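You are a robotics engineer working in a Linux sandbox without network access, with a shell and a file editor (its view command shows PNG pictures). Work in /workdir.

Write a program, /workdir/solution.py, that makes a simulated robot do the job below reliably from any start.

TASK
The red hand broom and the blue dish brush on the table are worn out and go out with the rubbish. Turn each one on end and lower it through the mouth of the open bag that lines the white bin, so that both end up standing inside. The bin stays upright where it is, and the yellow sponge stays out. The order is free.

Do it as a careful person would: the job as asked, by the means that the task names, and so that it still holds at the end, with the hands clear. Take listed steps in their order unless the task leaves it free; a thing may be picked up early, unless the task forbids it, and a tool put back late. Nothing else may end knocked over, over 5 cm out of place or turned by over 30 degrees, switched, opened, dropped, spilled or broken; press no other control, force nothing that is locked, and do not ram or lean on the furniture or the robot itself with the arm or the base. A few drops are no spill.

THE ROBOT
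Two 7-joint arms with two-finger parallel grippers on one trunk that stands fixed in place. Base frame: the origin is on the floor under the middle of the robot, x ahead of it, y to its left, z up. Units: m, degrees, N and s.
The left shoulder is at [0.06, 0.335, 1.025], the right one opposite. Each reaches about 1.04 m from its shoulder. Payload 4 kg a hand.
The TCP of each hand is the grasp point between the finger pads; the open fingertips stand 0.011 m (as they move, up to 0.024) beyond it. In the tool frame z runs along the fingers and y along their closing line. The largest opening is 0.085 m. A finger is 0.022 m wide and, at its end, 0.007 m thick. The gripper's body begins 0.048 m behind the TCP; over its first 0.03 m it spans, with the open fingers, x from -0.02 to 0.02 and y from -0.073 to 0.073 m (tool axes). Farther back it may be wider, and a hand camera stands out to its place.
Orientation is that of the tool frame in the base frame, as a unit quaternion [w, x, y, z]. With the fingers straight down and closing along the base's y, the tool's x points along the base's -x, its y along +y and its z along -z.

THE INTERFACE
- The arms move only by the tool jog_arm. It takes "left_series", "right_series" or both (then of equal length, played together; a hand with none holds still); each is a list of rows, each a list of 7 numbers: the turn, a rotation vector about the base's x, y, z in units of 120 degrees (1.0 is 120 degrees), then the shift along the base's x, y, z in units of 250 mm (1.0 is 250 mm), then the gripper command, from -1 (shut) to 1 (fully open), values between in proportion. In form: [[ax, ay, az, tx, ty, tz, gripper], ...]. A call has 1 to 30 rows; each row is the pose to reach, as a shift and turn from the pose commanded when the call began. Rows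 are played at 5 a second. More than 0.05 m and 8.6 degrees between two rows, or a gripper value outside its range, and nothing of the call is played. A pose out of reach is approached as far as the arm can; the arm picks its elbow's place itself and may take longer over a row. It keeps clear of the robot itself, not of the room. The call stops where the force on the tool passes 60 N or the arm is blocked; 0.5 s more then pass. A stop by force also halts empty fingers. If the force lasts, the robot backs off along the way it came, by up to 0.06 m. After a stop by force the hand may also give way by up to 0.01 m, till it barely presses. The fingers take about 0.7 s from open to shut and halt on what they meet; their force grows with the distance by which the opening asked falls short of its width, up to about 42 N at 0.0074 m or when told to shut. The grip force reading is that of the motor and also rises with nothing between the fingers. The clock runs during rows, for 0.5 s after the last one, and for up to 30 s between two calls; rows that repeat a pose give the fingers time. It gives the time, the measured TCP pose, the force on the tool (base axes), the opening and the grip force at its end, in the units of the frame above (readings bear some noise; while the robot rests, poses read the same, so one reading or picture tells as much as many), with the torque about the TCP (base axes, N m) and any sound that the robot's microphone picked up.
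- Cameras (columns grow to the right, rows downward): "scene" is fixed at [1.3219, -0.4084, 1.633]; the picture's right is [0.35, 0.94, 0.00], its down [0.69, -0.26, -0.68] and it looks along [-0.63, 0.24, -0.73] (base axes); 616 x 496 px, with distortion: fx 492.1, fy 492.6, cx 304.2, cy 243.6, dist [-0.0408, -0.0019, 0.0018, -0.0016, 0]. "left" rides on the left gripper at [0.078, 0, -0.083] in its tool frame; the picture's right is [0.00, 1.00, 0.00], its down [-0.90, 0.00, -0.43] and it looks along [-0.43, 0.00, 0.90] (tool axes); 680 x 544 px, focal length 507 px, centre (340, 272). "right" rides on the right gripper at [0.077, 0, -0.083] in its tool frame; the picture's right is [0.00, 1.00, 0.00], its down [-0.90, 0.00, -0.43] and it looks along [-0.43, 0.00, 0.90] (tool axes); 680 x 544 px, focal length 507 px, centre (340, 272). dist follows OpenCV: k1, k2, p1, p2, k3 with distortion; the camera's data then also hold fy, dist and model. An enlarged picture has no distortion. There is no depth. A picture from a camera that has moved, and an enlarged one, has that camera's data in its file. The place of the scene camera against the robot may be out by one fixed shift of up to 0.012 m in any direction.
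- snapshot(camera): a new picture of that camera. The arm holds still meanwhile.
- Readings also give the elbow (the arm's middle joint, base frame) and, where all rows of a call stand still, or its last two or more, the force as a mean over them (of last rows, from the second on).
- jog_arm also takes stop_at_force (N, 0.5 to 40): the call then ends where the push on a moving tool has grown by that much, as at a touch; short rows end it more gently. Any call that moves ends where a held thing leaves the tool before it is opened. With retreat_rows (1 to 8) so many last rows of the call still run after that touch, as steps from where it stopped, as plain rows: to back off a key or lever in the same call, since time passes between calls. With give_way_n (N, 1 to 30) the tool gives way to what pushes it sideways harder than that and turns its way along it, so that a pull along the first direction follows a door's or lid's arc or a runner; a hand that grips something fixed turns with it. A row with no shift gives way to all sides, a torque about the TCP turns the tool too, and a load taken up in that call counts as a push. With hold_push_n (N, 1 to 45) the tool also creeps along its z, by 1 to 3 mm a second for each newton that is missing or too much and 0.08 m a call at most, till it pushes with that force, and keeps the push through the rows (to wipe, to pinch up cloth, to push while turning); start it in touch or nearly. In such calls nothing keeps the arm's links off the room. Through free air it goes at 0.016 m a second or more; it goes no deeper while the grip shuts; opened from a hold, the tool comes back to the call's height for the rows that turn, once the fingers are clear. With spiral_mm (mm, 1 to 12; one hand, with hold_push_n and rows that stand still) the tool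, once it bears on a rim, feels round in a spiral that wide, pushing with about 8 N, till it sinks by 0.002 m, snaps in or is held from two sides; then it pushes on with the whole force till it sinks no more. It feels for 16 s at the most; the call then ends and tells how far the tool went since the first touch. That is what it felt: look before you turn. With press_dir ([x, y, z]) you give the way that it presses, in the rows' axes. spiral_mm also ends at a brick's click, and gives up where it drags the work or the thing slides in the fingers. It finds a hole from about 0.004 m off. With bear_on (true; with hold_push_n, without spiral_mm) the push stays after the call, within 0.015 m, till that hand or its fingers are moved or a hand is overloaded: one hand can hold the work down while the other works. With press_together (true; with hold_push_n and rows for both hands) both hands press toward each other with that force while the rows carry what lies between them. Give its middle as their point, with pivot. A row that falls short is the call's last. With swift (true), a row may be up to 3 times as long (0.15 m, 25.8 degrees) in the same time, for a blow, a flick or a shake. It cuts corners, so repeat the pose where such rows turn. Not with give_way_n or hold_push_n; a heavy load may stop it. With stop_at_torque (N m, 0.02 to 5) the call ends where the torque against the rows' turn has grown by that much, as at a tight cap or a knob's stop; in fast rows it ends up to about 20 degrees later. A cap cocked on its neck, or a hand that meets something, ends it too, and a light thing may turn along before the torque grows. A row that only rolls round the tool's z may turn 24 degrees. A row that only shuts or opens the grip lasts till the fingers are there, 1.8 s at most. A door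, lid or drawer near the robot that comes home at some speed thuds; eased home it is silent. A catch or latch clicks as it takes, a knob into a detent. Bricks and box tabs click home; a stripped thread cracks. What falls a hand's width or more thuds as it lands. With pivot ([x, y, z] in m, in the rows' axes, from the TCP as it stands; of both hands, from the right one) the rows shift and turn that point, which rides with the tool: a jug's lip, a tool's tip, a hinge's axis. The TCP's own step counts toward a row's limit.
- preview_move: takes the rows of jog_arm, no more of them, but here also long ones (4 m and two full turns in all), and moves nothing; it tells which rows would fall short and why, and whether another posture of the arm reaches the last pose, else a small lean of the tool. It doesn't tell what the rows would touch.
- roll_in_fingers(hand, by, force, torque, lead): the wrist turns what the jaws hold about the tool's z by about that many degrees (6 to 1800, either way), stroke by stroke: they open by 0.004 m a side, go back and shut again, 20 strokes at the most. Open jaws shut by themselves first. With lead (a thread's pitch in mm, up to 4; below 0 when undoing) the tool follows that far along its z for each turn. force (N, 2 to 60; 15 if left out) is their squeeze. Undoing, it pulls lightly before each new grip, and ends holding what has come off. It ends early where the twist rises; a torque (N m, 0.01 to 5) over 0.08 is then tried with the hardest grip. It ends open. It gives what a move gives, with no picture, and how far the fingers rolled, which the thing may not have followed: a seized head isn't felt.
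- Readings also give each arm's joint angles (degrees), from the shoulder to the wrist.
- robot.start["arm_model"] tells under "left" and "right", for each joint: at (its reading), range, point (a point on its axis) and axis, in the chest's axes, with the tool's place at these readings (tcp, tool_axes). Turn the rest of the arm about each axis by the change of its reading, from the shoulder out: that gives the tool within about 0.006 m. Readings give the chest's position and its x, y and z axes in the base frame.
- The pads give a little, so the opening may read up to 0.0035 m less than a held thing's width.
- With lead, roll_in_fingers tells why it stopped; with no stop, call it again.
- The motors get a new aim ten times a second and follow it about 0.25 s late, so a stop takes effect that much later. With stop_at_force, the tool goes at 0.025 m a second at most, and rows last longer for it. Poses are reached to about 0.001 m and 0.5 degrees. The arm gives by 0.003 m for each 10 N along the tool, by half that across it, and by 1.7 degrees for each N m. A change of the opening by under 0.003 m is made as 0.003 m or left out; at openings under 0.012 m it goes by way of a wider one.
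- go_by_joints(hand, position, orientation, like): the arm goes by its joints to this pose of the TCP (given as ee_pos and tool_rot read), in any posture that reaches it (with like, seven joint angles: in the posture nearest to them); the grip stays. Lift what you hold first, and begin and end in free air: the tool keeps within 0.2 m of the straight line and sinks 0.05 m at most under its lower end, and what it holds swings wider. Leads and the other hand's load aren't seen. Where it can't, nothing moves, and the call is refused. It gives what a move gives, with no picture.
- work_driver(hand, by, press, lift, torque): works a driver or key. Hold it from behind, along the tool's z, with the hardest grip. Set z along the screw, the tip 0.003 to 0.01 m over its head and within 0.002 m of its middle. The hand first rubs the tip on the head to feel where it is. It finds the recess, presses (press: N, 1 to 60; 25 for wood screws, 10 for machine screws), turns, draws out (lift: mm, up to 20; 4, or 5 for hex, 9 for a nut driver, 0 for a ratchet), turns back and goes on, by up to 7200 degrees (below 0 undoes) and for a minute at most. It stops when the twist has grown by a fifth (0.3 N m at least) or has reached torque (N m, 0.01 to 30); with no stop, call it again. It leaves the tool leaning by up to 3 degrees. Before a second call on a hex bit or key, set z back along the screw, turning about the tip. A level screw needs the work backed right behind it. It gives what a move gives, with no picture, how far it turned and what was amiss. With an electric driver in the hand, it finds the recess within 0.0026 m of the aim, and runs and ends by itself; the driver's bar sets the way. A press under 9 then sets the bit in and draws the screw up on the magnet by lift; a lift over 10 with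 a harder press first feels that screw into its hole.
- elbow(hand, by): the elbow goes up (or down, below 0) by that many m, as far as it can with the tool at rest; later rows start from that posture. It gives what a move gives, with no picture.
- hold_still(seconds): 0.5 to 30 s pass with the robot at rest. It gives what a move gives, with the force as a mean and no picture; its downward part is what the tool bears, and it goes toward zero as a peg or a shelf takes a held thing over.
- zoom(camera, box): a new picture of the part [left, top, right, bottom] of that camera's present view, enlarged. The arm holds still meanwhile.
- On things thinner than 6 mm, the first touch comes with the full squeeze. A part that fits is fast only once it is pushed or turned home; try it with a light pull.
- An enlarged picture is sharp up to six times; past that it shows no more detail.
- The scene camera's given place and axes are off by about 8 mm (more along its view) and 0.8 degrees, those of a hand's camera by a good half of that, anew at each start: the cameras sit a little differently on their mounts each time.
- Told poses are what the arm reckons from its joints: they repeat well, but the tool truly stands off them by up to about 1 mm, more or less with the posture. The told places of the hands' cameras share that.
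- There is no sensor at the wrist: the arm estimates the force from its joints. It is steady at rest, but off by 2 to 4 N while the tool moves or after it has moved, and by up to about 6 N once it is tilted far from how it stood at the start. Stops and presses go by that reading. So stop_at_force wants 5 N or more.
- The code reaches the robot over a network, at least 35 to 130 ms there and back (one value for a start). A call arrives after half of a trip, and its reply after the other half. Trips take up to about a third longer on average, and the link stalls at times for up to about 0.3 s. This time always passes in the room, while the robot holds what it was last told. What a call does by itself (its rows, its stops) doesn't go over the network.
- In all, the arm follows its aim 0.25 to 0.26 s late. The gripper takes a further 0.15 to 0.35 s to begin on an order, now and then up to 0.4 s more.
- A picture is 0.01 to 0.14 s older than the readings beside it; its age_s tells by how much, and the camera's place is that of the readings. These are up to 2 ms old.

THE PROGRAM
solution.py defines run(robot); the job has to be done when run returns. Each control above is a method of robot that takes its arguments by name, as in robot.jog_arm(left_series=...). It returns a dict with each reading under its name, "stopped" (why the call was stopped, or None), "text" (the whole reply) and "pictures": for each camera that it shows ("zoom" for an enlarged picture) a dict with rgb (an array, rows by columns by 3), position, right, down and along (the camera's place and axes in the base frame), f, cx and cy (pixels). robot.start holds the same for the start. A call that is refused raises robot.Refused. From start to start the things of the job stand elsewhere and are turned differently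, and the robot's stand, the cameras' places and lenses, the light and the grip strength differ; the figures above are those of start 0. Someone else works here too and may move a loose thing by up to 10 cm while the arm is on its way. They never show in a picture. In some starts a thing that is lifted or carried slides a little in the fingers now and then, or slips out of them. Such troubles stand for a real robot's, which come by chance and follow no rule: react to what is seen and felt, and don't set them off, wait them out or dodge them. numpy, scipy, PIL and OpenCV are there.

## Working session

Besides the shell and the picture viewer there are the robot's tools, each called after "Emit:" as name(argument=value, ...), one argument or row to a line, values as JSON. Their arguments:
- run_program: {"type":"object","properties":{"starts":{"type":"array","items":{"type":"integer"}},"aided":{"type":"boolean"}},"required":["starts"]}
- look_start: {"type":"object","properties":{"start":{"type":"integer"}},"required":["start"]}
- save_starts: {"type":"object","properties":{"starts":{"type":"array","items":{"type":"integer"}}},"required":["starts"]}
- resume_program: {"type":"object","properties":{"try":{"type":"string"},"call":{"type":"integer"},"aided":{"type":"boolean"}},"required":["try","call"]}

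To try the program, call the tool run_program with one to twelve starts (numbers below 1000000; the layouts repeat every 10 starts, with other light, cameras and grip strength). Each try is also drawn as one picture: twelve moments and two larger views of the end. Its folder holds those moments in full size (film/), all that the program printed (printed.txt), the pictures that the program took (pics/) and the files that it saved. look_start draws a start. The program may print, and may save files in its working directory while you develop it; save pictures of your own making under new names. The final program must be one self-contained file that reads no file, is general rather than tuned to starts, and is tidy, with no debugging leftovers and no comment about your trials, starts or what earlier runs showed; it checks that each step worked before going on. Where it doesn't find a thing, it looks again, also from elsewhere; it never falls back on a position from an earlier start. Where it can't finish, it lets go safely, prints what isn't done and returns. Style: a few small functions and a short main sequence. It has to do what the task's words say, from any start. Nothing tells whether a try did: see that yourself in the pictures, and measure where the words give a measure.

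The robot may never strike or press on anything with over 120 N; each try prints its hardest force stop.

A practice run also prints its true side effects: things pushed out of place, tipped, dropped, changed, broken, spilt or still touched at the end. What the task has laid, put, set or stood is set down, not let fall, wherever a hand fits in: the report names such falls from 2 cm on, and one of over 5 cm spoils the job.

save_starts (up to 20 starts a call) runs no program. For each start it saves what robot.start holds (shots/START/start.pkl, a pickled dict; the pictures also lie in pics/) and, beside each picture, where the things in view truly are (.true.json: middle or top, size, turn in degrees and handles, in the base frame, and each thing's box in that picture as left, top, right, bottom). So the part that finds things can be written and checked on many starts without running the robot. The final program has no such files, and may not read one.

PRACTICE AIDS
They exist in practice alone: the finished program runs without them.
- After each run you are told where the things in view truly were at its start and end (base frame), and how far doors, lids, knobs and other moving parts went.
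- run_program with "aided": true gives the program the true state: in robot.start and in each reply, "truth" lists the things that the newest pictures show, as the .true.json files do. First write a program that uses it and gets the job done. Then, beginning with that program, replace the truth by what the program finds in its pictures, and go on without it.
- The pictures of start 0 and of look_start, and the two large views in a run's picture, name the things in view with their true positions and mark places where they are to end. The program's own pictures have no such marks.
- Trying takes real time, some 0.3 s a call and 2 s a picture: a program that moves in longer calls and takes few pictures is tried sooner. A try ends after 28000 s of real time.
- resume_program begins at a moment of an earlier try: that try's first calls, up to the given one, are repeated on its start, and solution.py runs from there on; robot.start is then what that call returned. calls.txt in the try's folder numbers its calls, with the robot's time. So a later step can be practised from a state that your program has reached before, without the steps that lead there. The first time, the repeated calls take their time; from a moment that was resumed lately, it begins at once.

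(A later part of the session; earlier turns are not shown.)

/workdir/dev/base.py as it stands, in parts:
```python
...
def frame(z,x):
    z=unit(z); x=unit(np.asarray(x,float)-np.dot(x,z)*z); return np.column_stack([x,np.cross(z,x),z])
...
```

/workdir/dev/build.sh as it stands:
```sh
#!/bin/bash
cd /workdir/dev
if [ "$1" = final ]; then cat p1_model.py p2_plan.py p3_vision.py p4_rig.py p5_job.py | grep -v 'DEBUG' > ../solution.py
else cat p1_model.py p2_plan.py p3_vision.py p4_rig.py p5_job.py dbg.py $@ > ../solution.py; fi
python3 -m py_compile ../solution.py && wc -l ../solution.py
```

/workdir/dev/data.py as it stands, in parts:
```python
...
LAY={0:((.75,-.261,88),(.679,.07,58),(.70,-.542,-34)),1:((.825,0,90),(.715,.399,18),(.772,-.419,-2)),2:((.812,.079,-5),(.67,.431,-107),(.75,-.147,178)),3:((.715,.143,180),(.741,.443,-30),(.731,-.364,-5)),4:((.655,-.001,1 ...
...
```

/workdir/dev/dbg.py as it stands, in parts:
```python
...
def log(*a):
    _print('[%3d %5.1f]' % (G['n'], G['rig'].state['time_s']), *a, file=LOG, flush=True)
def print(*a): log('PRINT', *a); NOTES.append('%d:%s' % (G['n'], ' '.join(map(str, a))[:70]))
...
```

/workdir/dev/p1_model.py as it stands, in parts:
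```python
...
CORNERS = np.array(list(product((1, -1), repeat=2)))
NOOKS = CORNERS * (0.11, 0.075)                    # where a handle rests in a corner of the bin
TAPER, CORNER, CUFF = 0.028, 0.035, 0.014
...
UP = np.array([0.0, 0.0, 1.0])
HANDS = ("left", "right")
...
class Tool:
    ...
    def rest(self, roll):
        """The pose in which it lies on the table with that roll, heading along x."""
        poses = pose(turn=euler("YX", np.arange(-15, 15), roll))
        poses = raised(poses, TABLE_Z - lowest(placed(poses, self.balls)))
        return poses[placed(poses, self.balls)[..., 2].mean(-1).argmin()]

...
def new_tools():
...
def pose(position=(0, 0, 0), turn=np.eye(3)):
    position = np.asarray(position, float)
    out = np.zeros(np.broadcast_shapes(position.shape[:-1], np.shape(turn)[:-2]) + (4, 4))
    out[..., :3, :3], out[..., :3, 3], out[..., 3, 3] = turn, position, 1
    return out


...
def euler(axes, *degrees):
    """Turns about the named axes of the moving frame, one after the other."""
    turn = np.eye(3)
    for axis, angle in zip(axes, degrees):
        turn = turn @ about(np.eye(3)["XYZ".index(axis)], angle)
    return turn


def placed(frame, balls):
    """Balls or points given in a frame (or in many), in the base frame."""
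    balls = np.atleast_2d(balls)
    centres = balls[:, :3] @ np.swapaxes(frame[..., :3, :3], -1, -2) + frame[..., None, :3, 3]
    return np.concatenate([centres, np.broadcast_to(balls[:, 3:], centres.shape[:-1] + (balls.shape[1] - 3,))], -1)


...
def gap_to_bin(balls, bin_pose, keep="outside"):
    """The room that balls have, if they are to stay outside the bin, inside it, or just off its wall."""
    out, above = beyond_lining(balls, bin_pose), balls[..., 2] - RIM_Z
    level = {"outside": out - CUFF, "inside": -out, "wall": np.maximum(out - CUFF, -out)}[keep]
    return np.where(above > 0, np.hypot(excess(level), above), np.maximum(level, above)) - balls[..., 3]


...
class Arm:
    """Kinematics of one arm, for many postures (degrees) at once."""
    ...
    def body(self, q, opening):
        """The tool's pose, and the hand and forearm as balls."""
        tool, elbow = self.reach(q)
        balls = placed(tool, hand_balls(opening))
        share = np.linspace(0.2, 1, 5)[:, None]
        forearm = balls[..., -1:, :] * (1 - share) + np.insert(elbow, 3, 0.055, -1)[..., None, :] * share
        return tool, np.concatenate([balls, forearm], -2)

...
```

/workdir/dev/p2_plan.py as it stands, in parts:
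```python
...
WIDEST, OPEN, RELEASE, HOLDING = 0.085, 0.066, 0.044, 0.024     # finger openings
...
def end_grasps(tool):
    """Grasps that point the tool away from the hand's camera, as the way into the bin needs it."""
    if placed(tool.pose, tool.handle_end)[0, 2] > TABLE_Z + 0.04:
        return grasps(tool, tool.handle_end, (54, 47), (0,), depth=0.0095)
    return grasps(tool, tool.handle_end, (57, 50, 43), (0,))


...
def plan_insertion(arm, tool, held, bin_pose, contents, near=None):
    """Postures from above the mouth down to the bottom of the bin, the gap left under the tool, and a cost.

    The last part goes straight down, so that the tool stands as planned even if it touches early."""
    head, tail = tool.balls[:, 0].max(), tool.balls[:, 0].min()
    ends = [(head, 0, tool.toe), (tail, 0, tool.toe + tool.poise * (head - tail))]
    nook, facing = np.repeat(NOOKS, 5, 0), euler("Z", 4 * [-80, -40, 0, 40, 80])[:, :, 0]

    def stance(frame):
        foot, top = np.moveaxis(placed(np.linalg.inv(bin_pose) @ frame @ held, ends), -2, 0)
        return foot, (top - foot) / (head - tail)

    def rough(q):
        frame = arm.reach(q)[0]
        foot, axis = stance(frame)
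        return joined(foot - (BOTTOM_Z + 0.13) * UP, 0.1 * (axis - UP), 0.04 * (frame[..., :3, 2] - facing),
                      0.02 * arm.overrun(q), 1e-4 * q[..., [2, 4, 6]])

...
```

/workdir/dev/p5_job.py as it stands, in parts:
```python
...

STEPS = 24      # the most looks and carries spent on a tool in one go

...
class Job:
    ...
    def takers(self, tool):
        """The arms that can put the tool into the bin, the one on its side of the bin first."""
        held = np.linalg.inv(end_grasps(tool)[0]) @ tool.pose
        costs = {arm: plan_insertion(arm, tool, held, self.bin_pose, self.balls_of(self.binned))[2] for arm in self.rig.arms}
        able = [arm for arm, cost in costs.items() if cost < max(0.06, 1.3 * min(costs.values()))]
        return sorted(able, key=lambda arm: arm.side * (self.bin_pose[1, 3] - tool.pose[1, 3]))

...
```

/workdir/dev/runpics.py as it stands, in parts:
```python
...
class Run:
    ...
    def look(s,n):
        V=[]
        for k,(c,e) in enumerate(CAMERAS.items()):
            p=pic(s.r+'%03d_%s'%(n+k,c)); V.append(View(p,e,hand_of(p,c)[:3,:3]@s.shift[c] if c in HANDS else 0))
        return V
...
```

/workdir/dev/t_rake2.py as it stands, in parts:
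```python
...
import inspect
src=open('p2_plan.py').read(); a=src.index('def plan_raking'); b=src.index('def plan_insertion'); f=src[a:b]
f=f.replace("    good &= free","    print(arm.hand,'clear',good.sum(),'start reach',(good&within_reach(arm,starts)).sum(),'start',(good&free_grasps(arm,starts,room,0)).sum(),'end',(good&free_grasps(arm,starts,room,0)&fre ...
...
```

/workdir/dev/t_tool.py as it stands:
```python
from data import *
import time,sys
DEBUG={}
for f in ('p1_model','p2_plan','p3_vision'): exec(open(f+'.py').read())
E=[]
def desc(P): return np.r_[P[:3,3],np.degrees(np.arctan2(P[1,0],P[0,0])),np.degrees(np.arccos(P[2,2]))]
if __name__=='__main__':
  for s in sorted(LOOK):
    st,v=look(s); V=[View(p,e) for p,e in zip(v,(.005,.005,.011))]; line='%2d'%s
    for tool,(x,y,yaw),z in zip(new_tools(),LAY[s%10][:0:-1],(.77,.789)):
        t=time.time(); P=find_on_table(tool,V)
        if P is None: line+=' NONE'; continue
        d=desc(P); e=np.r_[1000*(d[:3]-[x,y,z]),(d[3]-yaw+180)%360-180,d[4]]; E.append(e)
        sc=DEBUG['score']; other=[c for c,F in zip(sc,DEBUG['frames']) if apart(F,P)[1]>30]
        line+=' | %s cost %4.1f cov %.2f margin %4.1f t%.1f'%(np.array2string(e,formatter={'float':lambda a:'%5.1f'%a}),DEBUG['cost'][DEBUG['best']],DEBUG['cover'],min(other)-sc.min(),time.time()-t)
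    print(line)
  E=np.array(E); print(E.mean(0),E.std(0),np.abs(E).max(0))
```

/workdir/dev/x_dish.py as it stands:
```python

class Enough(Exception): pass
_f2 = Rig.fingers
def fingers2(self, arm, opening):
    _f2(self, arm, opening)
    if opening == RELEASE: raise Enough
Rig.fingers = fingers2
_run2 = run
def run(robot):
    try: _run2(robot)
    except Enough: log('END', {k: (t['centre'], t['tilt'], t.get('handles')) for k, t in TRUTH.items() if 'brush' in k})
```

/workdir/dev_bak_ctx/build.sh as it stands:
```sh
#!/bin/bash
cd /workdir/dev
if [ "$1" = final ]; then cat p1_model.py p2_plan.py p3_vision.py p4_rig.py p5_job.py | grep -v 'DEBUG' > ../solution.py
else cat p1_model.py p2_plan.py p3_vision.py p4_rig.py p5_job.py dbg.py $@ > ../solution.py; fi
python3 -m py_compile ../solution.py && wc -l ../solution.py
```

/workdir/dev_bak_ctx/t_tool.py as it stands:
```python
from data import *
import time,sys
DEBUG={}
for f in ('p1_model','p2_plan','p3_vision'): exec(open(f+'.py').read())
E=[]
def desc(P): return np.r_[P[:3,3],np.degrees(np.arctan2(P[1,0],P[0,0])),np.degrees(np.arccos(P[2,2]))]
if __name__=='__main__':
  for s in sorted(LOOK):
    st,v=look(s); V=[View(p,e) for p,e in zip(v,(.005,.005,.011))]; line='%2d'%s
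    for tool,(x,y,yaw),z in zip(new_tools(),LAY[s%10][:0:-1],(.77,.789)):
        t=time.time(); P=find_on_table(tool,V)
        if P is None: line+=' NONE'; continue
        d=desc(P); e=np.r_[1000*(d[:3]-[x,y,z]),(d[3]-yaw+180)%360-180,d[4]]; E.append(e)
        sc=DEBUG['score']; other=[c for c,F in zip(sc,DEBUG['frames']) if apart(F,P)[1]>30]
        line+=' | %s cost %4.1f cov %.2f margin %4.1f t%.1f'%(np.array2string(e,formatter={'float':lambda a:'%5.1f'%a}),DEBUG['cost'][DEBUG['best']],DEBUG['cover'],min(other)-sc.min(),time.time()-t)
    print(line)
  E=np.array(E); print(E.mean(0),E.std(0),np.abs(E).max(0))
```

View /workdir/runs/060_start77/film.png

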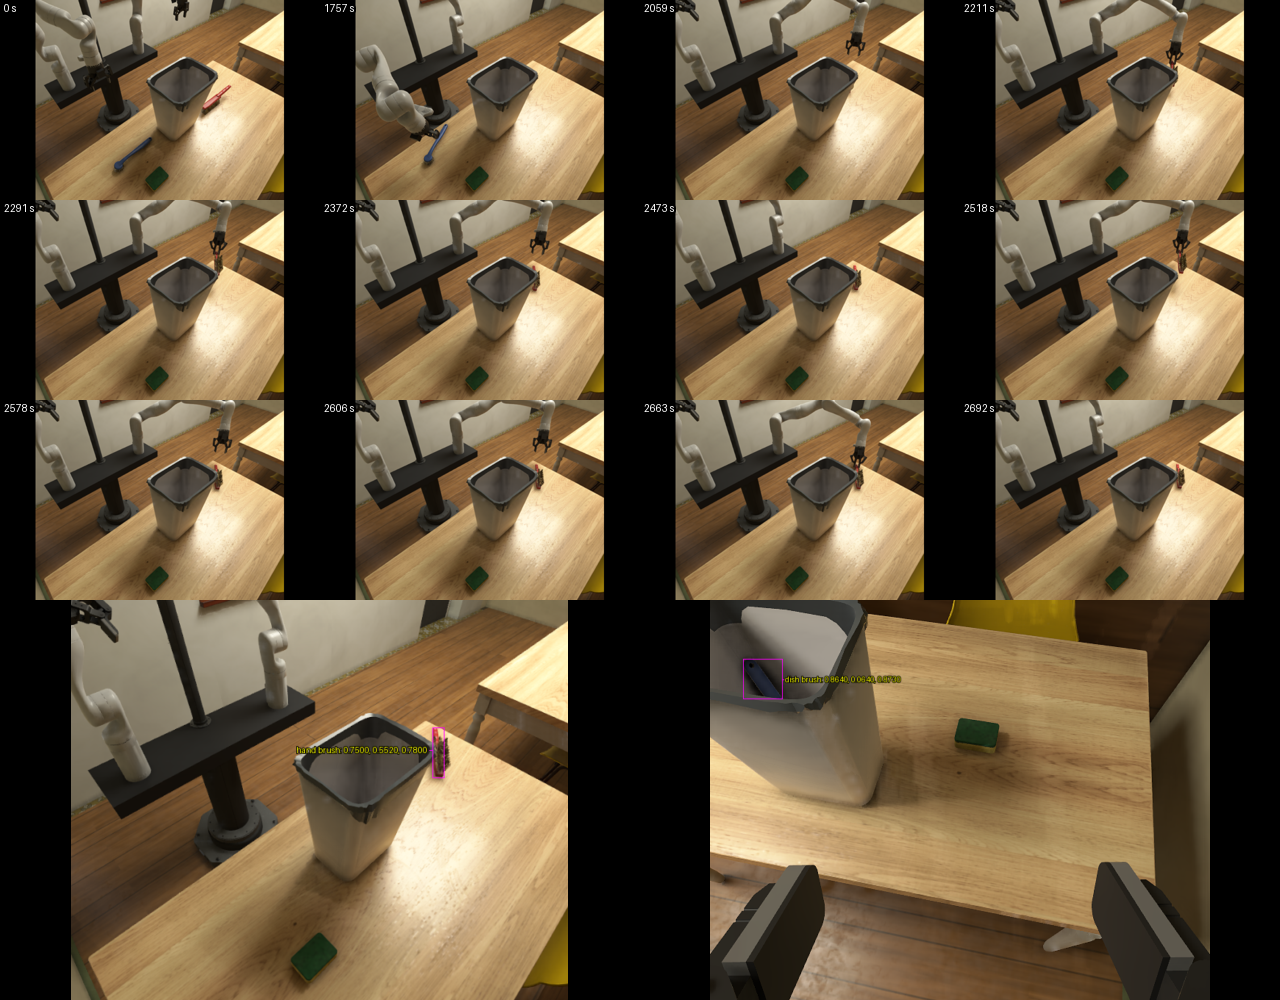

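```bash
cd /workdir/dev; export OMP_NUM_THREADS=1 OPENBLAS_NUM_THREADS=1; sed -i 's/NOOKS = CORNERS \* (0.11, 0.075)                    #/NOOKS = CORNERS * (0.107, 0.079)                   #/' p1_model.py; grep -n "^NOOKS" p1_model.py; cat > t_br.py <<'E'
from t_tool import *
from multiprocessing import Pool
def one(c):
    i,h,roll,k,sw=c; st,v=look(i); x,y,yaw=LAY[i][0]; B=pose([x,y,0],euler('Z',yaw)); d=new_tools()[1]; d.pose=pose([.7,0,0])@d.rest(roll); G=end_grasps(d); H=pose(turn=euler('Y',sw))@np.linalg.inv(G[k])@d.pose
    a=Arm(HANDS[h],st); path,drop,cost=plan_insertion(a,d,H,B,np.zeros((0,4))); F,body=a.body(path,RELEASE); load=placed(F@H,d.balls)
    return 'L%d %s roll %4d n %d z %.3f alpha %3.0f tcp %s drop %3.0f cost %.3f gaps %2.0f %2.0f lean %2.0f'%(i,'lr'[h],roll,len(G),d.pose[2,3],np.degrees(np.arccos(H[2,0])),(1000*np.linalg.inv(H)[:3,3]).round(),1000*drop,cost,1000*gap_to_bin(body,B,'wall').min(),1000*gap_to_bin(load,B,'wall').min(),np.degrees(np.arccos(abs((F[-1]@H)[2,0]))))
if __name__=='__main__': print('\n'.join(Pool(2).map(one,eval(sys.argv[1]))))
E
python3 t_br.py "[(l,0,r,0,0) for l in (7,0) for r in (0,90,-90,180)]+[(7,0,180,0,s) for s in (-20,-10,10,20)]"; sed -n '1500,1554p' ../runs/060_start77/calls.txt | tr '\n' ';'; cat fits.py | head -40; cat runpics.py
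```

```text
23:NOOKS = CORNERS * (0.107, 0.079)                   # where a handle rests in a corner of the bin
L7 l roll    0 n 14 z 0.789 alpha  54 tcp [-106.    0.   20.] drop   0 cost 0.011 gaps 15 17 lean  6
L7 l roll   90 n 9 z 0.768 alpha  57 tcp [-106.    8.   27.] drop   2 cost 0.039 gaps 12 13 lean  7
L7 l roll  -90 n 9 z 0.768 alpha  57 tcp [-106.   -8.   27.] drop   2 cost 0.041 gaps 12 12 lean  7
L7 l roll  180 n 3 z 0.781 alpha  57 tcp [-106.    0.   10.] drop 100 cost 0.411 gaps  7  6 lean  1
L0 l roll    0 n 14 z 0.789 alpha  54 tcp [-106.    0.   20.] drop  27 cost 0.128 gaps  8  7 lean  5
L0 l roll   90 n 9 z 0.768 alpha  57 tcp [-106.    8.   27.] drop  24 cost 0.122 gaps  8 28 lean  9
L0 l roll  -90 n 9 z 0.768 alpha  57 tcp [-106.   -8.   27.] drop  32 cost 0.155 gaps  8 29 lean 10
L0 l roll  180 n 3 z 0.781 alpha  57 tcp [-106.    0.   10.] drop 100 cost 0.411 gaps  7  6 lean  1
L7 l roll  180 n 3 z 0.781 alpha  77 tcp [-106.    0.   10.] drop  21 cost 0.207 gaps 10 16 lean 22
L7 l roll  180 n 3 z 0.781 alpha  67 tcp [-106.    0.   10.] drop  12 cost 0.131 gaps 11 19 lean 12
L7 l roll  180 n 3 z 0.781 alpha  47 tcp [-106.    0.   10.] drop   1 cost 0.027 gaps 12 17 lean  3
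L7 l roll  180 n 3 z 0.781 alpha  37 tcp [-106.    0.   10.] drop   0 cost 0.010 gaps 12 23 lean  5
1500 2603.8 s jog_arm;1501 2605.6 s jog_arm;1502 2605.6 s snapshot;1503 2605.7 s snapshot;1504 2605.8 s snapshot;1505 2608.1 s jog_arm;1506 2612.0 s jog_arm;1507 2613.6 s go_by_joints;1508 2616.6 s jog_arm;1509 2618.1 s go_by_joints;1510 2618.2 s snapshot;1511 2618.2 s snapshot;1512 2618.3 s snapshot;1513 2624.3 s jog_arm;1514 2626.0 s jog_arm;1515 2629.1 s jog_arm;1516 2630.8 s jog_arm;1517 2630.9 s snapshot;1518 2630.9 s snapshot;1519 2631.0 s snapshot;1520 2642.3 s jog_arm;1521 2644.2 s jog_arm;1522 2645.9 s jog_arm;1523 2650.3 s jog_arm;1524 2651.8 s go_by_joints;1525 2654.9 s jog_arm;1526 2656.4 s go_by_joints;1527 2656.4 s snapshot;1528 2656.5 s snapshot;1529 2656.5 s snapshot;1530 2658.7 s jog_arm;1531 2660.8 s jog_arm;1532 2662.6 s jog_arm;1533 2662.6 s snapshot;1534 2662.7 s snapshot;1535 2662.7 s snapshot;1536 2664.3 s jog_arm;1537 2664.4 s snapshot;1538 2664.4 s snapshot;1539 2664.5 s snapshot;1540 2672.0 s jog_arm;1541 2673.8 s jog_arm;1542 2673.8 s snapshot;1543 2673.9 s snapshot;1544 2673.9 s snapshot;1545 2675.8 s jog_arm;1546 2677.6 s jog_arm;1547 2680.2 s jog_arm;1548 2681.9 s jog_arm;1549 2682.0 s snapshot;1550 2682.0 s snapshot;1551 2682.1 s snapshot;1552 2686.4 s jog_arm;1553 2689.3 s jog_arm;1554 2691.6 s go_by_joints;from data import *
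import time,sys
import os
DEBUG={}; exec(os.environ.get("P",""))
for f in ('p1_model','p2_plan','p3_vision'): exec(open('/tmp/p2_old.py' if f=='p2_plan' and os.environ.get('OLD') else '/workdir/dev/'+f+'.py').read())
def load(path):
    kind,name,raws,args,truth=pickle.load(open(path,'rb'))
    tool=[t for t in new_tools() if t.name==name][0]
    return kind,tool,[View(r[0],CAMERAS['scene'] if r[1]>.005 else r[1],*r[2:]) for r in raws],args,truth
def fit(kind,tool,views,args):
    if kind=='table': return find_on_table(tool,views,*args)
    if kind=='bin': return find_in_bin(tool,views,*args)
    H=find_in_hand(tool,views,*args); return None if H is None else args[0]@H
def overlay(view,tool,P,truth=None,half=272,zoom=.75):
    im=np.uint8(255*(np.clip(np.exp(view.tones)-3,0,255)/255)**.6); im=cv2.resize(im,None,fx=zoom,fy=zoom)
    for l in patches(view,tool.colour)[1]:
        l=(l*zoom).astype(int); im[l[:,1],l[:,0]]=(0,255,0)
    def pr(p):
        d=(np.atleast_2d(p)[:,:3]-view.position)@view.matrix.T; return d[:,:2]/d[:,2:]*zoom,d[:,2]
    c=None
    if P is not None:
        B=placed(P,tool.plastic); uv,z=pr(B); m=np.zeros(im.shape[:2],np.uint8)
        for (u,v),zz,r in zip(uv,z,B[:,3]):
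            if zz>.01 and abs(u)<5000 and abs(v)<5000: cv2.circle(m,(int(u*8),int(v*8)),int(8*zoom*507*r/zz),1,-1,8,3)
        for l in cv2.findContours(m,cv2.RETR_EXTERNAL,cv2.CHAIN_APPROX_NONE)[0]: im[l[:,0,1],l[:,0,0]]=(255,255,0)
        c=pr(P[:3,3])[0][0]
    if truth:
        c=pr(truth['centre'])[0][0]
        if abs(c).max()<5000: cv2.drawMarker(im,tuple(int(x) for x in c),(255,0,255),0,12)
    h=int(half*zoom)
    if c is None: c=np.array(im.shape[1::-1])/2
    u,w=np.clip(c,0,np.array(im.shape[1::-1])-1).astype(int)
    return np.pad(im,((h,h),(h,h),(0,0)))[w:w+2*h,u:u+2*h].copy()
if __name__=='__main__':
    ims=[]
    for p in sys.argv[1:]:
        p=glob.glob('/workdir/runs/'+p+'*')[0]
        kind,tool,views,args,truth=load(p); P=fit(kind,tool,views,args)
        print(p,None if P is None else P[:3,3],truth and truth['centre'],DEBUG['p'][DEBUG['best']], [v.raw[2] if hasattr(v,'raw') else 0 for v in views])
        ims+=[overlay(v,tool,P,truth) for v in views[:3]]
from t_rec import *
import json
def pic(p):
    d=json.load(open(p+'.json')); d['rgb']=cv2.imread(p+'.png')[:,:,::-1]; return d
def campose(d): return pose(d['position'],np.array([d['right'],d['down'],d['along']]).T)
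def hand_of(d,h):
    w,x,y,z=st[h+'_tool_rot']; T=pose(st[h+'_ee_pos'],Rotation.from_quat([x,y,z,w]).as_matrix())
    return campose(d)@np.linalg.inv(campose(st['pictures'][h]))@T
class Run:
    def __init__(s,name):
        s.r='/workdir/runs/%s/pics/'%name; s.shift={}
        s.files=sorted((os.path.basename(f)[:-4] for f in glob.glob(s.r+'*.png')),key=lambda f:int(f.split('_')[0]))
        for h in HANDS:
            P=[pic(s.r+f) for f in s.files if f.endswith(h)][:2]; s.shift[h]=camera_shift([(View(p,0),hand_of(p,h)) for p in P])
    def look(s,n):
        V=[]
        for k,(c,e) in enumerate(CAMERAS.items()):
            p=pic(s.r+'%03d_%s'%(n+k,c)); V.append(View(p,e,hand_of(p,c)[:3,:3]@s.shift[c] if c in HANDS else 0))
        return V
def ranking(n=5):
    for k in np.argsort(DEBUG['score'])[:n]:
        P=DEBUG['frames'][k]; print('   ',k,P[:3,3],'yaw %.0f'%place_of(P)[2],P[2,:3].round(2),'score %.1f cost %.1f'%(DEBUG['score'][k],DEBUG['cost'][k]),DEBUG['p'][k][:6].round(1))
import os,glob
def overlay(view,tool,P,truth=None,half=272,zoom=.75):
    im=np.uint8(255*(np.clip(np.exp(view.tones)-3,0,255)/255)**.6); im=cv2.resize(im,None,fx=zoom,fy=zoom)
    for l in patches(view,tool.colour)[1]:
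        l=(l*zoom).astype(int); im[l[:,1],l[:,0]]=(0,255,0)
    def pr(p):
        d=(np.atleast_2d(p)[:,:3]-view.position)@view.matrix.T; return d[:,:2]/d[:,2:]*zoom,d[:,2]
    c=None
    if P is not None:
        B=placed(P,tool.plastic); uv,z=pr(B); m=np.zeros(im.shape[:2],np.uint8)
        for (u,v),zz,r in zip(uv,z,B[:,3]):
            if zz>.01 and abs(u)<5000 and abs(v)<5000: cv2.circle(m,(int(u*8),int(v*8)),int(8*zoom*507*r/zz),1,-1,8,3)
        for l in cv2.findContours(m,cv2.RETR_EXTERNAL,cv2.CHAIN_APPROX_NONE)[0]: im[l[:,0,1],l[:,0,0]]=(255,255,0)
        c=pr(P[:3,3])[0][0]
    if truth:
        c=pr(truth['centre'])[0][0]
        if abs(c).max()<5000: cv2.drawMarker(im,tuple(int(x) for x in c),(255,0,255),0,12)
    h=int(half*zoom)
    if c is None: c=np.array(im.shape[1::-1])/2
    u,w=np.clip(c,0,np.array(im.shape[1::-1])-1).astype(int)
    return np.pad(im,((h,h),(h,h),(0,0)))[w:w+2*h,u:u+2*h].copy()
```

```bash
cd /workdir/dev; export OMP_NUM_THREADS=1 OPENBLAS_NUM_THREADS=1; python3 t_br.py "[(7,0,180,0,s) for s in (-8,-6,-4,-2,-1,1,2,4,6)]+[(7,0,180,k,0) for k in (1,2)]+[(8,0,180,0,s) for s in (0,-4,4)]"; cat > /tmp/t.py <<'E'
import sys; sys.path.insert(0,'/workdir/dev')
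from t_tool import *
i=7; st,v=look(i); x,y,yaw=LAY[i][0]; B=pose([x,y,0],euler('Z',yaw)); d=new_tools()[1]; d.pose=pose([.7,0,0])@d.rest(180); G=end_grasps(d); H=np.linalg.inv(G[0])@d.pose
print([np.degrees(np.arccos((np.linalg.inv(g)@d.pose)[2,0])).round() for g in G], G[:,2,3], d.pose[2])
a=Arm('left',st); path,drop,cost=plan_insertion(a,d,H,B,np.zeros((0,4))); print(DEBUG['costs']); F,body=a.body(path[-1],RELEASE); g=gap_to_bin(body,B,'wall'); k=np.argsort(g)[:5]; print(k,g[k],body[k],path[-1], np.linalg.inv(B)@F@H)
E
python3 /tmp/t.py
```

```text
L7 l roll  180 n 3 z 0.781 alpha  65 tcp [-106.    0.   10.] drop  11 cost 0.117 gaps 11 19 lean 10
L7 l roll  180 n 3 z 0.781 alpha  63 tcp [-106.    0.   10.] drop 107 cost 0.439 gaps  7  6 lean  1
L7 l roll  180 n 3 z 0.781 alpha  61 tcp [-106.    0.   10.] drop 105 cost 0.430 gaps  7  6 lean  1
L7 l roll  180 n 3 z 0.781 alpha  59 tcp [-106.    0.   10.] drop 102 cost 0.420 gaps  7  6 lean  1
L7 l roll  180 n 3 z 0.781 alpha  58 tcp [-106.    0.   10.] drop 101 cost 0.416 gaps  7  6 lean  1
L7 l roll  180 n 3 z 0.781 alpha  56 tcp [-106.    0.   10.] drop  99 cost 0.407 gaps  8  6 lean  1
L7 l roll  180 n 3 z 0.781 alpha  55 tcp [-106.    0.   10.] drop  97 cost 0.402 gaps  8  6 lean  1
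L7 l roll  180 n 3 z 0.781 alpha  53 tcp [-106.    0.   10.] drop   3 cost 0.045 gaps 12 15 lean  0
L7 l roll  180 n 3 z 0.781 alpha  51 tcp [-106.    0.   10.] drop   2 cost 0.040 gaps 12 14 lean  2
L7 l roll  180 n 3 z 0.781 alpha  50 tcp [-107.    0.   10.] drop   3 cost 0.043 gaps 12 17 lean  2
L7 l roll  180 n 3 z 0.781 alpha  43 tcp [-107.    0.   11.] drop   0 cost 0.018 gaps 16 20 lean  4
L8 l roll  180 n 3 z 0.781 alpha  57 tcp [-106.    0.   10.] drop   5 cost 0.066 gaps 12 21 lean  3
L8 l roll  180 n 3 z 0.781 alpha  61 tcp [-106.    0.   10.] drop   8 cost 0.091 gaps 11 20 lean  6
L8 l roll  180 n 3 z 0.781 alpha  53 tcp [-106.    0.   10.] drop   3 cost 0.045 gaps 12 14 lean  0
[np.float64(57.0), np.float64(50.0), np.float64(43.0)] [0.776 0.776 0.775] [-0.052  0.    -0.999  0.781]
[0.411 0.411 0.411 0.411]
[ 7 16 21  5 14] [0.007 0.007 0.009 0.012 0.012] [[ 0.733 -0.001  1.142  0.025]
 [ 0.733  0.039  1.142  0.025]
 [ 0.688  0.019  1.123  0.021]
 [ 0.748 -0.03   1.133  0.018]
 [ 0.748  0.069  1.133  0.018]] [ 54.447  43.299  43.9    68.204  -0.116  24.265 -33.792] [[ 0.001  1.    -0.     0.019]
 [-0.023 -0.    -1.     0.036]
 [-1.     0.001  0.023  0.996]
 [ 0.     0.     0.     1.   ]]
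```

```bash
cd /workdir/dev; export OMP_NUM_THREADS=1 OPENBLAS_NUM_THREADS=1; cat > t_ins7.py <<'E'
from t_tool import *
from multiprocessing import Pool
def one(c):
    i,h,t,roll,sw=c; st,v=look(i); x,y,yaw=LAY[i][0]; B=pose([x,y,0],euler('Z',yaw)); d=new_tools()[t]; d.pose=pose([.7,0,0])@d.rest(roll); G=end_grasps(d); H=pose(turn=euler('Y',sw))@np.linalg.inv(G[0])@d.pose
    path,drop,cost=plan_insertion(Arm(HANDS[h],st),d,H,B,np.zeros((0,4))); return cost,drop
if __name__=='__main__':
    K=[(0,0,0),(0,100,0),(0,150,0),(1,0,0),(1,90,0),(1,180,0),(1,180,-5),(1,0,-12)]; print('     '+''.join('%-16s'%(k,) for k in K))
    with Pool(2) as P:
        for i in eval(sys.argv[1]):
            R=P.map(one,[(i,h,*k) for k in K for h in (0,1)]); print('L%d  '%i,''.join('%3.0f/%-3.0f '%(1000*c,1000*d) for c,d in R))
E
python3 t_ins7.py "(0,3,4,7)"; python3 - <<'E'
s=open('p2_plan.py').read()
s=s.replace('euler("Z", 4 * [-80, -40, 0, 40, 80])[:, :, 0]','euler("ZY", 4 * [-80, -40, 0, 40, 80], 50)[:, :, 0]').replace("0.1 * (axis - UP), 0.04 * (frame[..., :3, 2] - facing)","0.05 * (axis - UP), 0.1 * (frame[..., :3, 2] - facing)")
open('p2_plan.py','w').write(s)
E
python3 t_ins7.py "range(10)"
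```

```text
     (0, 0, 0)       (0, 100, 0)     (0, 150, 0)     (1, 0, 0)       (1, 90, 0)      (1, 180, 0)     (1, 180, -5)    (1, 0, -12)     
L0   279/51   46/1   263/54   39/1   281/51   44/2   128/27   13/0   122/24   39/2   411/100 411/100 434/106  97/8   155/30   55/4   
L3    46/1    46/1    39/1    57/2    43/2    49/3    10/0    10/0    39/2    39/2    66/5    66/5    97/8   109/9    55/4    55/4   
L4    47/1    46/1    39/1    39/1    44/2    44/2    10/0    13/0    38/2    39/2    70/6    66/5    97/8    97/8    55/4    55/4   
L7    56/4    56/5    59/4    53/5    54/6    50/6    11/0    11/0    39/2    41/2   411/100 411/100 434/106 434/106  55/4    55/4   
     (0, 0, 0)       (0, 100, 0)     (0, 150, 0)     (1, 0, 0)       (1, 90, 0)      (1, 180, 0)     (1, 180, -5)    (1, 0, -12)     
L0   275/53   46/1   262/54   39/1   283/54   44/2   115/24   13/0   144/28   40/2   153/28   66/5   184/30   97/8   136/25   56/4   
L1    56/3    56/3    59/4    53/6    53/6    51/6    11/0    11/0    39/2    41/2    66/5    66/5    97/8    97/8    55/4    55/4   
L2    47/1    50/0    38/1    57/2    43/2    49/3    10/0    10/0    39/2    38/2    66/5    66/5    97/8    97/8    55/4    55/4   
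L3    46/1    48/1    38/1    57/2    43/2    49/3    10/0    10/0    39/2    38/2    66/5    66/5    97/8    97/8    55/4    55/4   
L4    46/1    46/1    39/1    39/1    44/2    44/2    10/0    13/0    38/2    39/2    66/5    66/5    97/8    97/8    55/4    56/4   
L5    46/1    47/1    38/1    39/1    43/2    44/2    10/0    10/0    39/2    39/2    66/5    66/5    97/8    97/8    55/4    55/4   
L6    47/1    46/1    57/2    39/1    49/3    44/2    12/0    12/0    39/2    41/2    66/5    66/5    97/8    97/8    55/4    55/4   
L7    56/3    56/3    59/4    53/6    54/6    51/6    11/0    11/0    39/2    41/2    66/5    66/5    97/8    97/8    55/4    55/4   
L8    46/1    47/1    38/1    56/6    43/2    49/3    10/0    10/0    39/2    38/2    66/5    66/5    97/8    97/8    55/4    55/4   
L9    47/1    47/1    38/1    39/1    43/2    44/2    10/0    10/0    39/2    39/3    66/5    66/5    97/8    97/8    55/4    55/4   
```

```bash
cd /workdir/dev; sed -i 's/cost < max(0.06, 1.3/cost < max(0.08, 1.3/' p5_job.py; cat > slips2.py <<'E'
import glob,re
for f in sorted(glob.glob('/workdir/runs/0[3-6]*/log.txt')):
    L=open(f).read().split('\n'); out=[]; cur=None; name='?'
    for l in L:
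        m=re.match(r'\[ *(\d+) +([\d.]+)\]',l)
        if not m: continue
        t=float(m.group(2))
        if ' table ' in l:
            if cur: out.append(cur+'(%.0f)ok'%(t-t0)); cur=None
            name='d' if 'dish' in l else 'B'
        elif ' hand alpha' in l and not cur:
            x=[float(v) for v in re.search(r'tcp \[([^\]]*)\]',l).group(1).split()]; t0=t; cur=name+('E' if x[0]<-85 else 'm')+"%+.0f"%x[2]+('s' if abs(x[1])>5 else '')
        elif 'PRINT' in l and ('left the tool' in l or 'not in the hand' in l or 'lost' in l or 'held thin' in l or 'the held' in l):
            out.append((cur or name+'??')+'(%.0f)SLIP'%(t-t0 if cur else 0)); cur=None
        elif 'release at' in l and cur: out.append(cur+'(%.0f)IN'%(t-t0)); cur=None
    if sum('SLIP' in o for o in out)>0: print(f[14:-8],' '.join(out))
E
python3 slips2.py | cut -c1-420; cat t_slide.py | head -20; sed -n 1,12p slips.py
```

```text
034_start0 BE+20(5)SLIP BE+27s(38)ok BE+27s(15)SLIP BE+27s(10)SLIP BE+27s(36)ok BE+27s(5)SLIP BE+27s(37)ok BE+27s(33)ok BE+27s(8)SLIP BE+27s(5)SLIP BE+27s(5)SLIP BE+27s(22)ok BE+27s(22)SLIP BE+11(4)SLIP BE+11(22)SLIP BE+27s(18)ok dE+5(7)SLIP dE+5(21)ok dE+5(39)ok dE+5(21)ok dE+5(23)ok dE+5(5)SLIP dE+5(21)ok dE+5(20)ok dE+5(38)ok dE+5(21)ok dm+11(21)ok dE+5(5)SLIP dE+5(31)ok dE+5(10)SLIP dE+5(4)SLIP dE+5(14)SLIP dE+5(
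034_start13 BE+20(18)ok BE+20(8)SLIP dE+5(32)ok dE+5(32)ok dE+5(18)ok dE+5(22)SLIP dE+5(32)ok dE+4(19)ok dE+5(7)SLIP dE-11s(18)ok dE-11s(5)SLIP dE-20s(10)SLIP dE-20s(42)ok dE+5(5)SLIP dE-11s(4)SLIP dE-11s(4)SLIP dE-20s(42)ok dE-11s(10)SLIP dm+12(20)ok
036_start8 BE+20(7)ok B??(0)SLIP BE+11(8)ok BE+11(8)ok BE+11(7)ok BE+12(8)ok BE+11(8)ok BE+11(8)ok BE+11(6)ok BE+13(8)ok dm+11(15)SLIP dm-7s(19)ok dE-20s(7)ok dE-20s(7)ok dE-20s(7)ok dE-20s(8)ok dE-20s(6)ok dE-20s(7)ok dE-20s(6)ok dE-20s(6)ok
037_start0 d??(0)SLIP dE+5(40)IN BE+20(14)SLIP Bm+23s(19)ok BE+27(2)SLIP BE+27s(12)SLIP BE+12(18)ok BE+11(9)SLIP Bm+8(19)ok BE+10(2)SLIP BE+11(2)SLIP BE+11(38)IN
037_start13 dE+5(15)SLIP dm+12(22)ok dE-1(2)SLIP dE+5(40)IN BE+20(17)SLIP BE+11(2)SLIP BE+11(48)IN
037_start17 d??(0)SLIP dm+11(22)ok dE-5(44)IN Bm+26(24)ok BE+20(43)IN
037_start8 d??(0)SLIP dm+11(24)ok dE-6(2)SLIP dE+5(14)SLIP dE-21s(2)SLIP dm+6s(13)SLIP dm+6s(24)ok dE-11s(2)SLIP dE-12s(41)IN BE+20(38)IN
037_start9 dE+5(2)SLIP dE+5(36)ok d??(0)SLIP dE-20s(51)IN Bm+26(28)ok BE+20(39)IN
039_start12 dm+11(27)ok dE-3(2)SLIP dE+4(18)SLIP Bm+26(22)ok BE+20(15)SLIP BE+11(61)SLIP Bm+23s(19)ok BE+27(8)SLIP Bm+23s(2)SLIP BE+27(2)SLIP BE+27(41)IN
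039_start17 d??(0)SLIP dm+22(22)ok dE+4(40)IN Bm+26(26)ok BE+20(43)IN
039_start27 d??(0)SLIP dm+11(21)ok dE+5(43)IN Bm+26(30)ok BE+11(43)IN
056_start68 dm+11(23)ok dE-5(15)SLIP dm-2s(2)SLIP dm-2s(19)ok dm-7s(13)SLIP dm-7s(19)ok dE-21s(14)SLIP dm-7s(2)SLIP dm-7s(2)SLIP dm-8s(16)SLIP dE-12s(50)IN BE+20(42)IN
058_start65 d??(0)SLIP dm+11(22)ok dE+6(44)IN Bm+25(18)ok BE+20(44)IN
059_start2 d??(0)SLIP dm+11(25)ok dE+6(45)IN BE+20(46)IN
059_start67 dm+12(20)ok dE+6(13)SLIP dm+17(21)ok dE+6(2)SLIP dE+6(10)SLIP dm+11(19)ok dE+6(12)SLIP dm+11s(22)ok dE-12s(2)SLIP dE-12s(44)IN Bm+26(26)ok BE+20(57)IN
062_start79 d??(0)SLIP dE+6(47)IN
from fits import *
for d in sorted(glob.glob('/workdir/runs/0[12]*')):
    last=None; out=[]
    for p in sorted(glob.glob(d+'/fit_*.pkl')):
        if 'hand' not in p[-9:]: last=None; continue
        try: kind,name,raws,(hand,held),t=pickle.load(open(p,'rb'))
        except Exception: continue
        if not t: continue
        c,h=placed(np.linalg.inv(hand),np.array([t['centre'],t['handles'][0]])); a=np.degrees(np.arctan2((c-h)[0],(c-h)[2]))
        if last is not None:
            e=1000*(h-last[0]); da=a-last[1]
            if np.abs(e).max()>4 or abs(da)>3: out.append('%s %s d %s swing %.0f'%(p[-11:-9],name[:4],e.round().astype(int),da))
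        last=h,a
    if out: print(d[14:],' | '.join(out))
import glob,re,sys
for f in sorted(glob.glob('/workdir/runs/'+sys.argv[1]+'/log.txt')):
    L=open(f).read().split('\n')
    for i,l in enumerate(L):
        if 'held thing left' in l and 'stopped: jog' in l:
            m=re.search(r'row (\d+).*\[\(\[([^\]]*)\]',l)
            prev=[x for x in L[:i] if ' hand alpha' in x]
            nxt=[x for x in L[i:] if re.search(r' (table|inbin) ',x)][:2]
            def sh(x):
                x=re.sub(r'cost.*\|','',x); return x[14:125]
            print(f[14:-8],l[:11],'row',m.groups() if m else l[40:60],'|',prev[-1][20:48] if prev else '','|',sh(nxt[0]) if nxt else '')
```

```bash
cd /workdir/dev; sed -i 's/^STEPS = 24 /STEPS = 30 /' p5_job.py; ./build.sh x_dish.py
```

```text
1289 ../solution.py
```

Emit:
run_program(
  starts=[60,71,62,73,64,75,76,7,78,79],
  aided=true,
)

```text
start 60: the program ran to its end; ended at 93 s after 45 calls; force stops 0; side effects: none; picture: runs/063_start60/film.png
truly, at the start (base frame, m): hand brush middle [0.679, 0.07, 0.789], turned 58.0 degrees; dish brush middle [0.7, -0.542, 0.77], turned -34.0 degrees; rubbish bin middle [0.75, -0.261, 0.93], turned 88.0 degrees
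truly, at the end (base frame, m): hand brush middle [0.679, 0.07, 0.789], turned 58.0 degrees; dish brush middle [0.794, -0.199, 0.871], turned -137.0 degrees; rubbish bin middle [0.75, -0.261, 0.93], turned 88.0 degrees; sponge middle [0.925, -0.35, 0.766], turned 90.0 degrees

start 71: the program ran to its end; ended at 122 s after 64 calls; force stops 0; side effects: none; picture: runs/063_start71/film.png
truly, at the start (base frame, m): hand brush middle [0.715, 0.398, 0.789], turned 18.0 degrees; dish brush middle [0.772, -0.419, 0.77], turned -2.0 degrees; rubbish bin middle [0.825, 0.0, 0.93], turned 90.0 degrees
truly, at the end (base frame, m): hand brush middle [0.715, 0.398, 0.789], turned 18.0 degrees; dish brush middle [0.862, 0.064, 0.873], turned -132.0 degrees; rubbish bin middle [0.825, 0.0, 0.93], turned 90.0 degrees; sponge middle [0.975, -0.3, 0.766], turned 90.0 degrees
23:the right arm stopped: stopped in row 2 (right hand): the force on the

start 62: the program ran to its end; ended at 160 s after 94 calls; force stops 0; side effects: none; picture: runs/063_start62/film.png
truly, at the start (base frame, m): hand brush middle [0.67, 0.431, 0.789], turned -107.0 degrees; dish brush middle [0.75, -0.147, 0.77], turned 178.0 degrees; rubbish bin middle [0.812, 0.079, 0.93], turned -5.0 degrees
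truly, at the end (base frame, m): hand brush middle [0.67, 0.431, 0.789], turned -107.0 degrees; rubbish bin top [0.812, 0.079, 0.754], turned -5.0 degrees; dish brush middle [0.88, 0.108, 0.873], turned -141.0 degrees; rubbish bin middle [0.812, 0.079, 0.93], turned -5.0 degrees; sponge middle [0.975, -0.25, 0.766], turned 90.0 degrees
26:the dish brush is not in the hand

start 73: the program ran to its end; ended at 94 s after 47 calls; force stops 0; side effects: none; picture: runs/063_start73/film.png
truly, at the start (base frame, m): hand brush middle [0.741, 0.443, 0.789], turned -30.0 degrees; dish brush middle [0.731, -0.364, 0.77], turned -5.0 degrees; rubbish bin middle [0.715, 0.143, 0.93], turned -180.0 degrees
truly, at the end (base frame, m): hand brush middle [0.741, 0.443, 0.789], turned -30.0 degrees; dish brush middle [0.781, 0.186, 0.872], turned -136.0 degrees; rubbish bin middle [0.715, 0.143, 0.93], turned -180.0 degrees

start 64: the program ran to its end; ended at 93 s after 47 calls; force stops 0; side effects: none; picture: runs/063_start64/film.png
truly, at the start (base frame, m): hand brush middle [0.687, 0.454, 0.789], turned 116.0 degrees; dish brush middle [0.702, -0.308, 0.77], turned -14.0 degrees; rubbish bin middle [0.655, -0.001, 0.93], turned 115.0 degrees; sponge middle [0.875, -0.25, 0.766], turned 90.0 degrees
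truly, at the end (base frame, m): hand brush middle [0.687, 0.454, 0.789], turned 116.0 degrees; dish brush middle [0.659, 0.075, 0.873], turned -109.0 degrees; rubbish bin middle [0.655, -0.001, 0.93], turned 115.0 degrees; sponge middle [0.875, -0.25, 0.766], turned 90.0 degrees

start 75: the program ran to its end; ended at 154 s after 93 calls; force stops 0; side effects: none; picture: runs/063_start75/film.png
truly, at the start (base frame, m): hand brush middle [0.757, 0.546, 0.789], turned -88.0 degrees; dish brush middle [0.67, -0.459, 0.77], turned 100.0 degrees; rubbish bin middle [0.732, -0.069, 0.93], turned 173.0 degrees
truly, at the end (base frame, m): hand brush middle [0.757, 0.546, 0.789], turned -88.0 degrees; dish brush middle [0.802, -0.043, 0.873], turned -143.0 degrees; rubbish bin middle [0.732, -0.069, 0.93], turned 173.0 degrees; sponge middle [0.925, -0.3, 0.766], turned 90.0 degrees
25:the right arm stopped: stopped in row 2 (right hand): the force on the

start 76: the program ran to its end; ended at 91 s after 48 calls; force stops 0; side effects: none; picture: runs/063_start76/film.png
truly, at the start (base frame, m): hand brush middle [0.669, 0.596, 0.789], turned -116.0 degrees; dish brush middle [0.735, -0.418, 0.77], turned -38.0 degrees; rubbish bin middle [0.775, 0.0, 0.93], turned 90.0 degrees
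truly, at the end (base frame, m): hand brush middle [0.669, 0.596, 0.789], turned -116.0 degrees; dish brush middle [0.816, 0.064, 0.871], turned -135.0 degrees; rubbish bin middle [0.775, 0.0, 0.93], turned 90.0 degrees; sponge middle [0.925, -0.3, 0.766], turned 90.0 degrees

start 7: the program ran to its end; ended at 129 s after 76 calls; force stops 0; side effects: none; picture: runs/063_start7/film.png
truly, at the start (base frame, m): hand brush middle [0.886, 0.31, 0.789], turned -93.0 degrees; dish brush middle [0.801, -0.3, 0.77], turned -87.0 degrees; rubbish bin middle [0.825, 0.0, 0.93], turned 90.0 degrees
truly, at the end (base frame, m): hand brush middle [0.886, 0.31, 0.789], turned -93.0 degrees; dish brush middle [0.868, 0.06, 0.873], turned -123.0 degrees; rubbish bin middle [0.825, 0.0, 0.93], turned 90.0 degrees; sponge middle [0.975, -0.3, 0.766], turned 90.0 degrees

start 78: the program ran to its end; ended at 804 s after 481 calls; force stops 0; side effects: none; picture: runs/063_start78/film.png
truly, at the start (base frame, m): hand brush middle [0.726, 0.385, 0.789], turned -30.0 degrees; dish brush middle [0.752, -0.209, 0.77], turned -164.0 degrees; rubbish bin middle [0.793, 0.034, 0.93], turned 3.0 degrees
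truly, at the end (base frame, m): hand brush middle [0.726, 0.385, 0.789], turned -30.0 degrees; dish brush middle [0.873, 0.054, 0.854], turned -108.0 degrees; rubbish bin middle [0.793, 0.034, 0.93], turned 3.0 degrees; sponge middle [0.978, -0.254, 0.766], turned 91.0 degrees
25:the dish brush is not in the hand | 48:the right arm stopped: stopped in row 5 (right hand): the held thing l | 71:the right arm stopped: stopped in row 12 (right hand): the held thing  | 122:the right arm stopped: stopped in row 11 (right hand): the held thing  | 177:the right arm stopped: stopped in row 8 (right hand): the held thing l | 201:!! MOVED sponge [0.975, -0.25, 0.766] [0.978, -0.254, 0.766] 91.0 0 | 266:the right arm stopped: stopped in row 11 (right hand): the held thing  | 301:the right arm stopped: stopped in row 6 (right hand): the held thing l | 331:the dish brush is not in the hand | 367:the right arm stopped: stopped in row 8 (right hand): the held thing l

start 79: the program ran to its end; ended at 130 s after 65 calls; force stops 0; side effects: none; picture: runs/063_start79/film.png
truly, at the start (base frame, m): hand brush middle [0.77, 0.185, 0.789], turned 116.0 degrees; dish brush middle [0.634, -0.408, 0.77], turned 31.0 degrees; rubbish bin middle [0.663, -0.079, 0.93], turned 176.0 degrees; sponge middle [0.875, -0.35, 0.766], turned 90.0 degrees
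truly, at the end (base frame, m): hand brush middle [0.77, 0.185, 0.789], turned 116.0 degrees; dish brush middle [0.729, -0.124, 0.875], turned 134.0 degrees; rubbish bin middle [0.663, -0.079, 0.93], turned 176.0 degrees; sponge middle [0.875, -0.35, 0.766], turned 90.0 degrees
25:the dish brush is not in the hand
```

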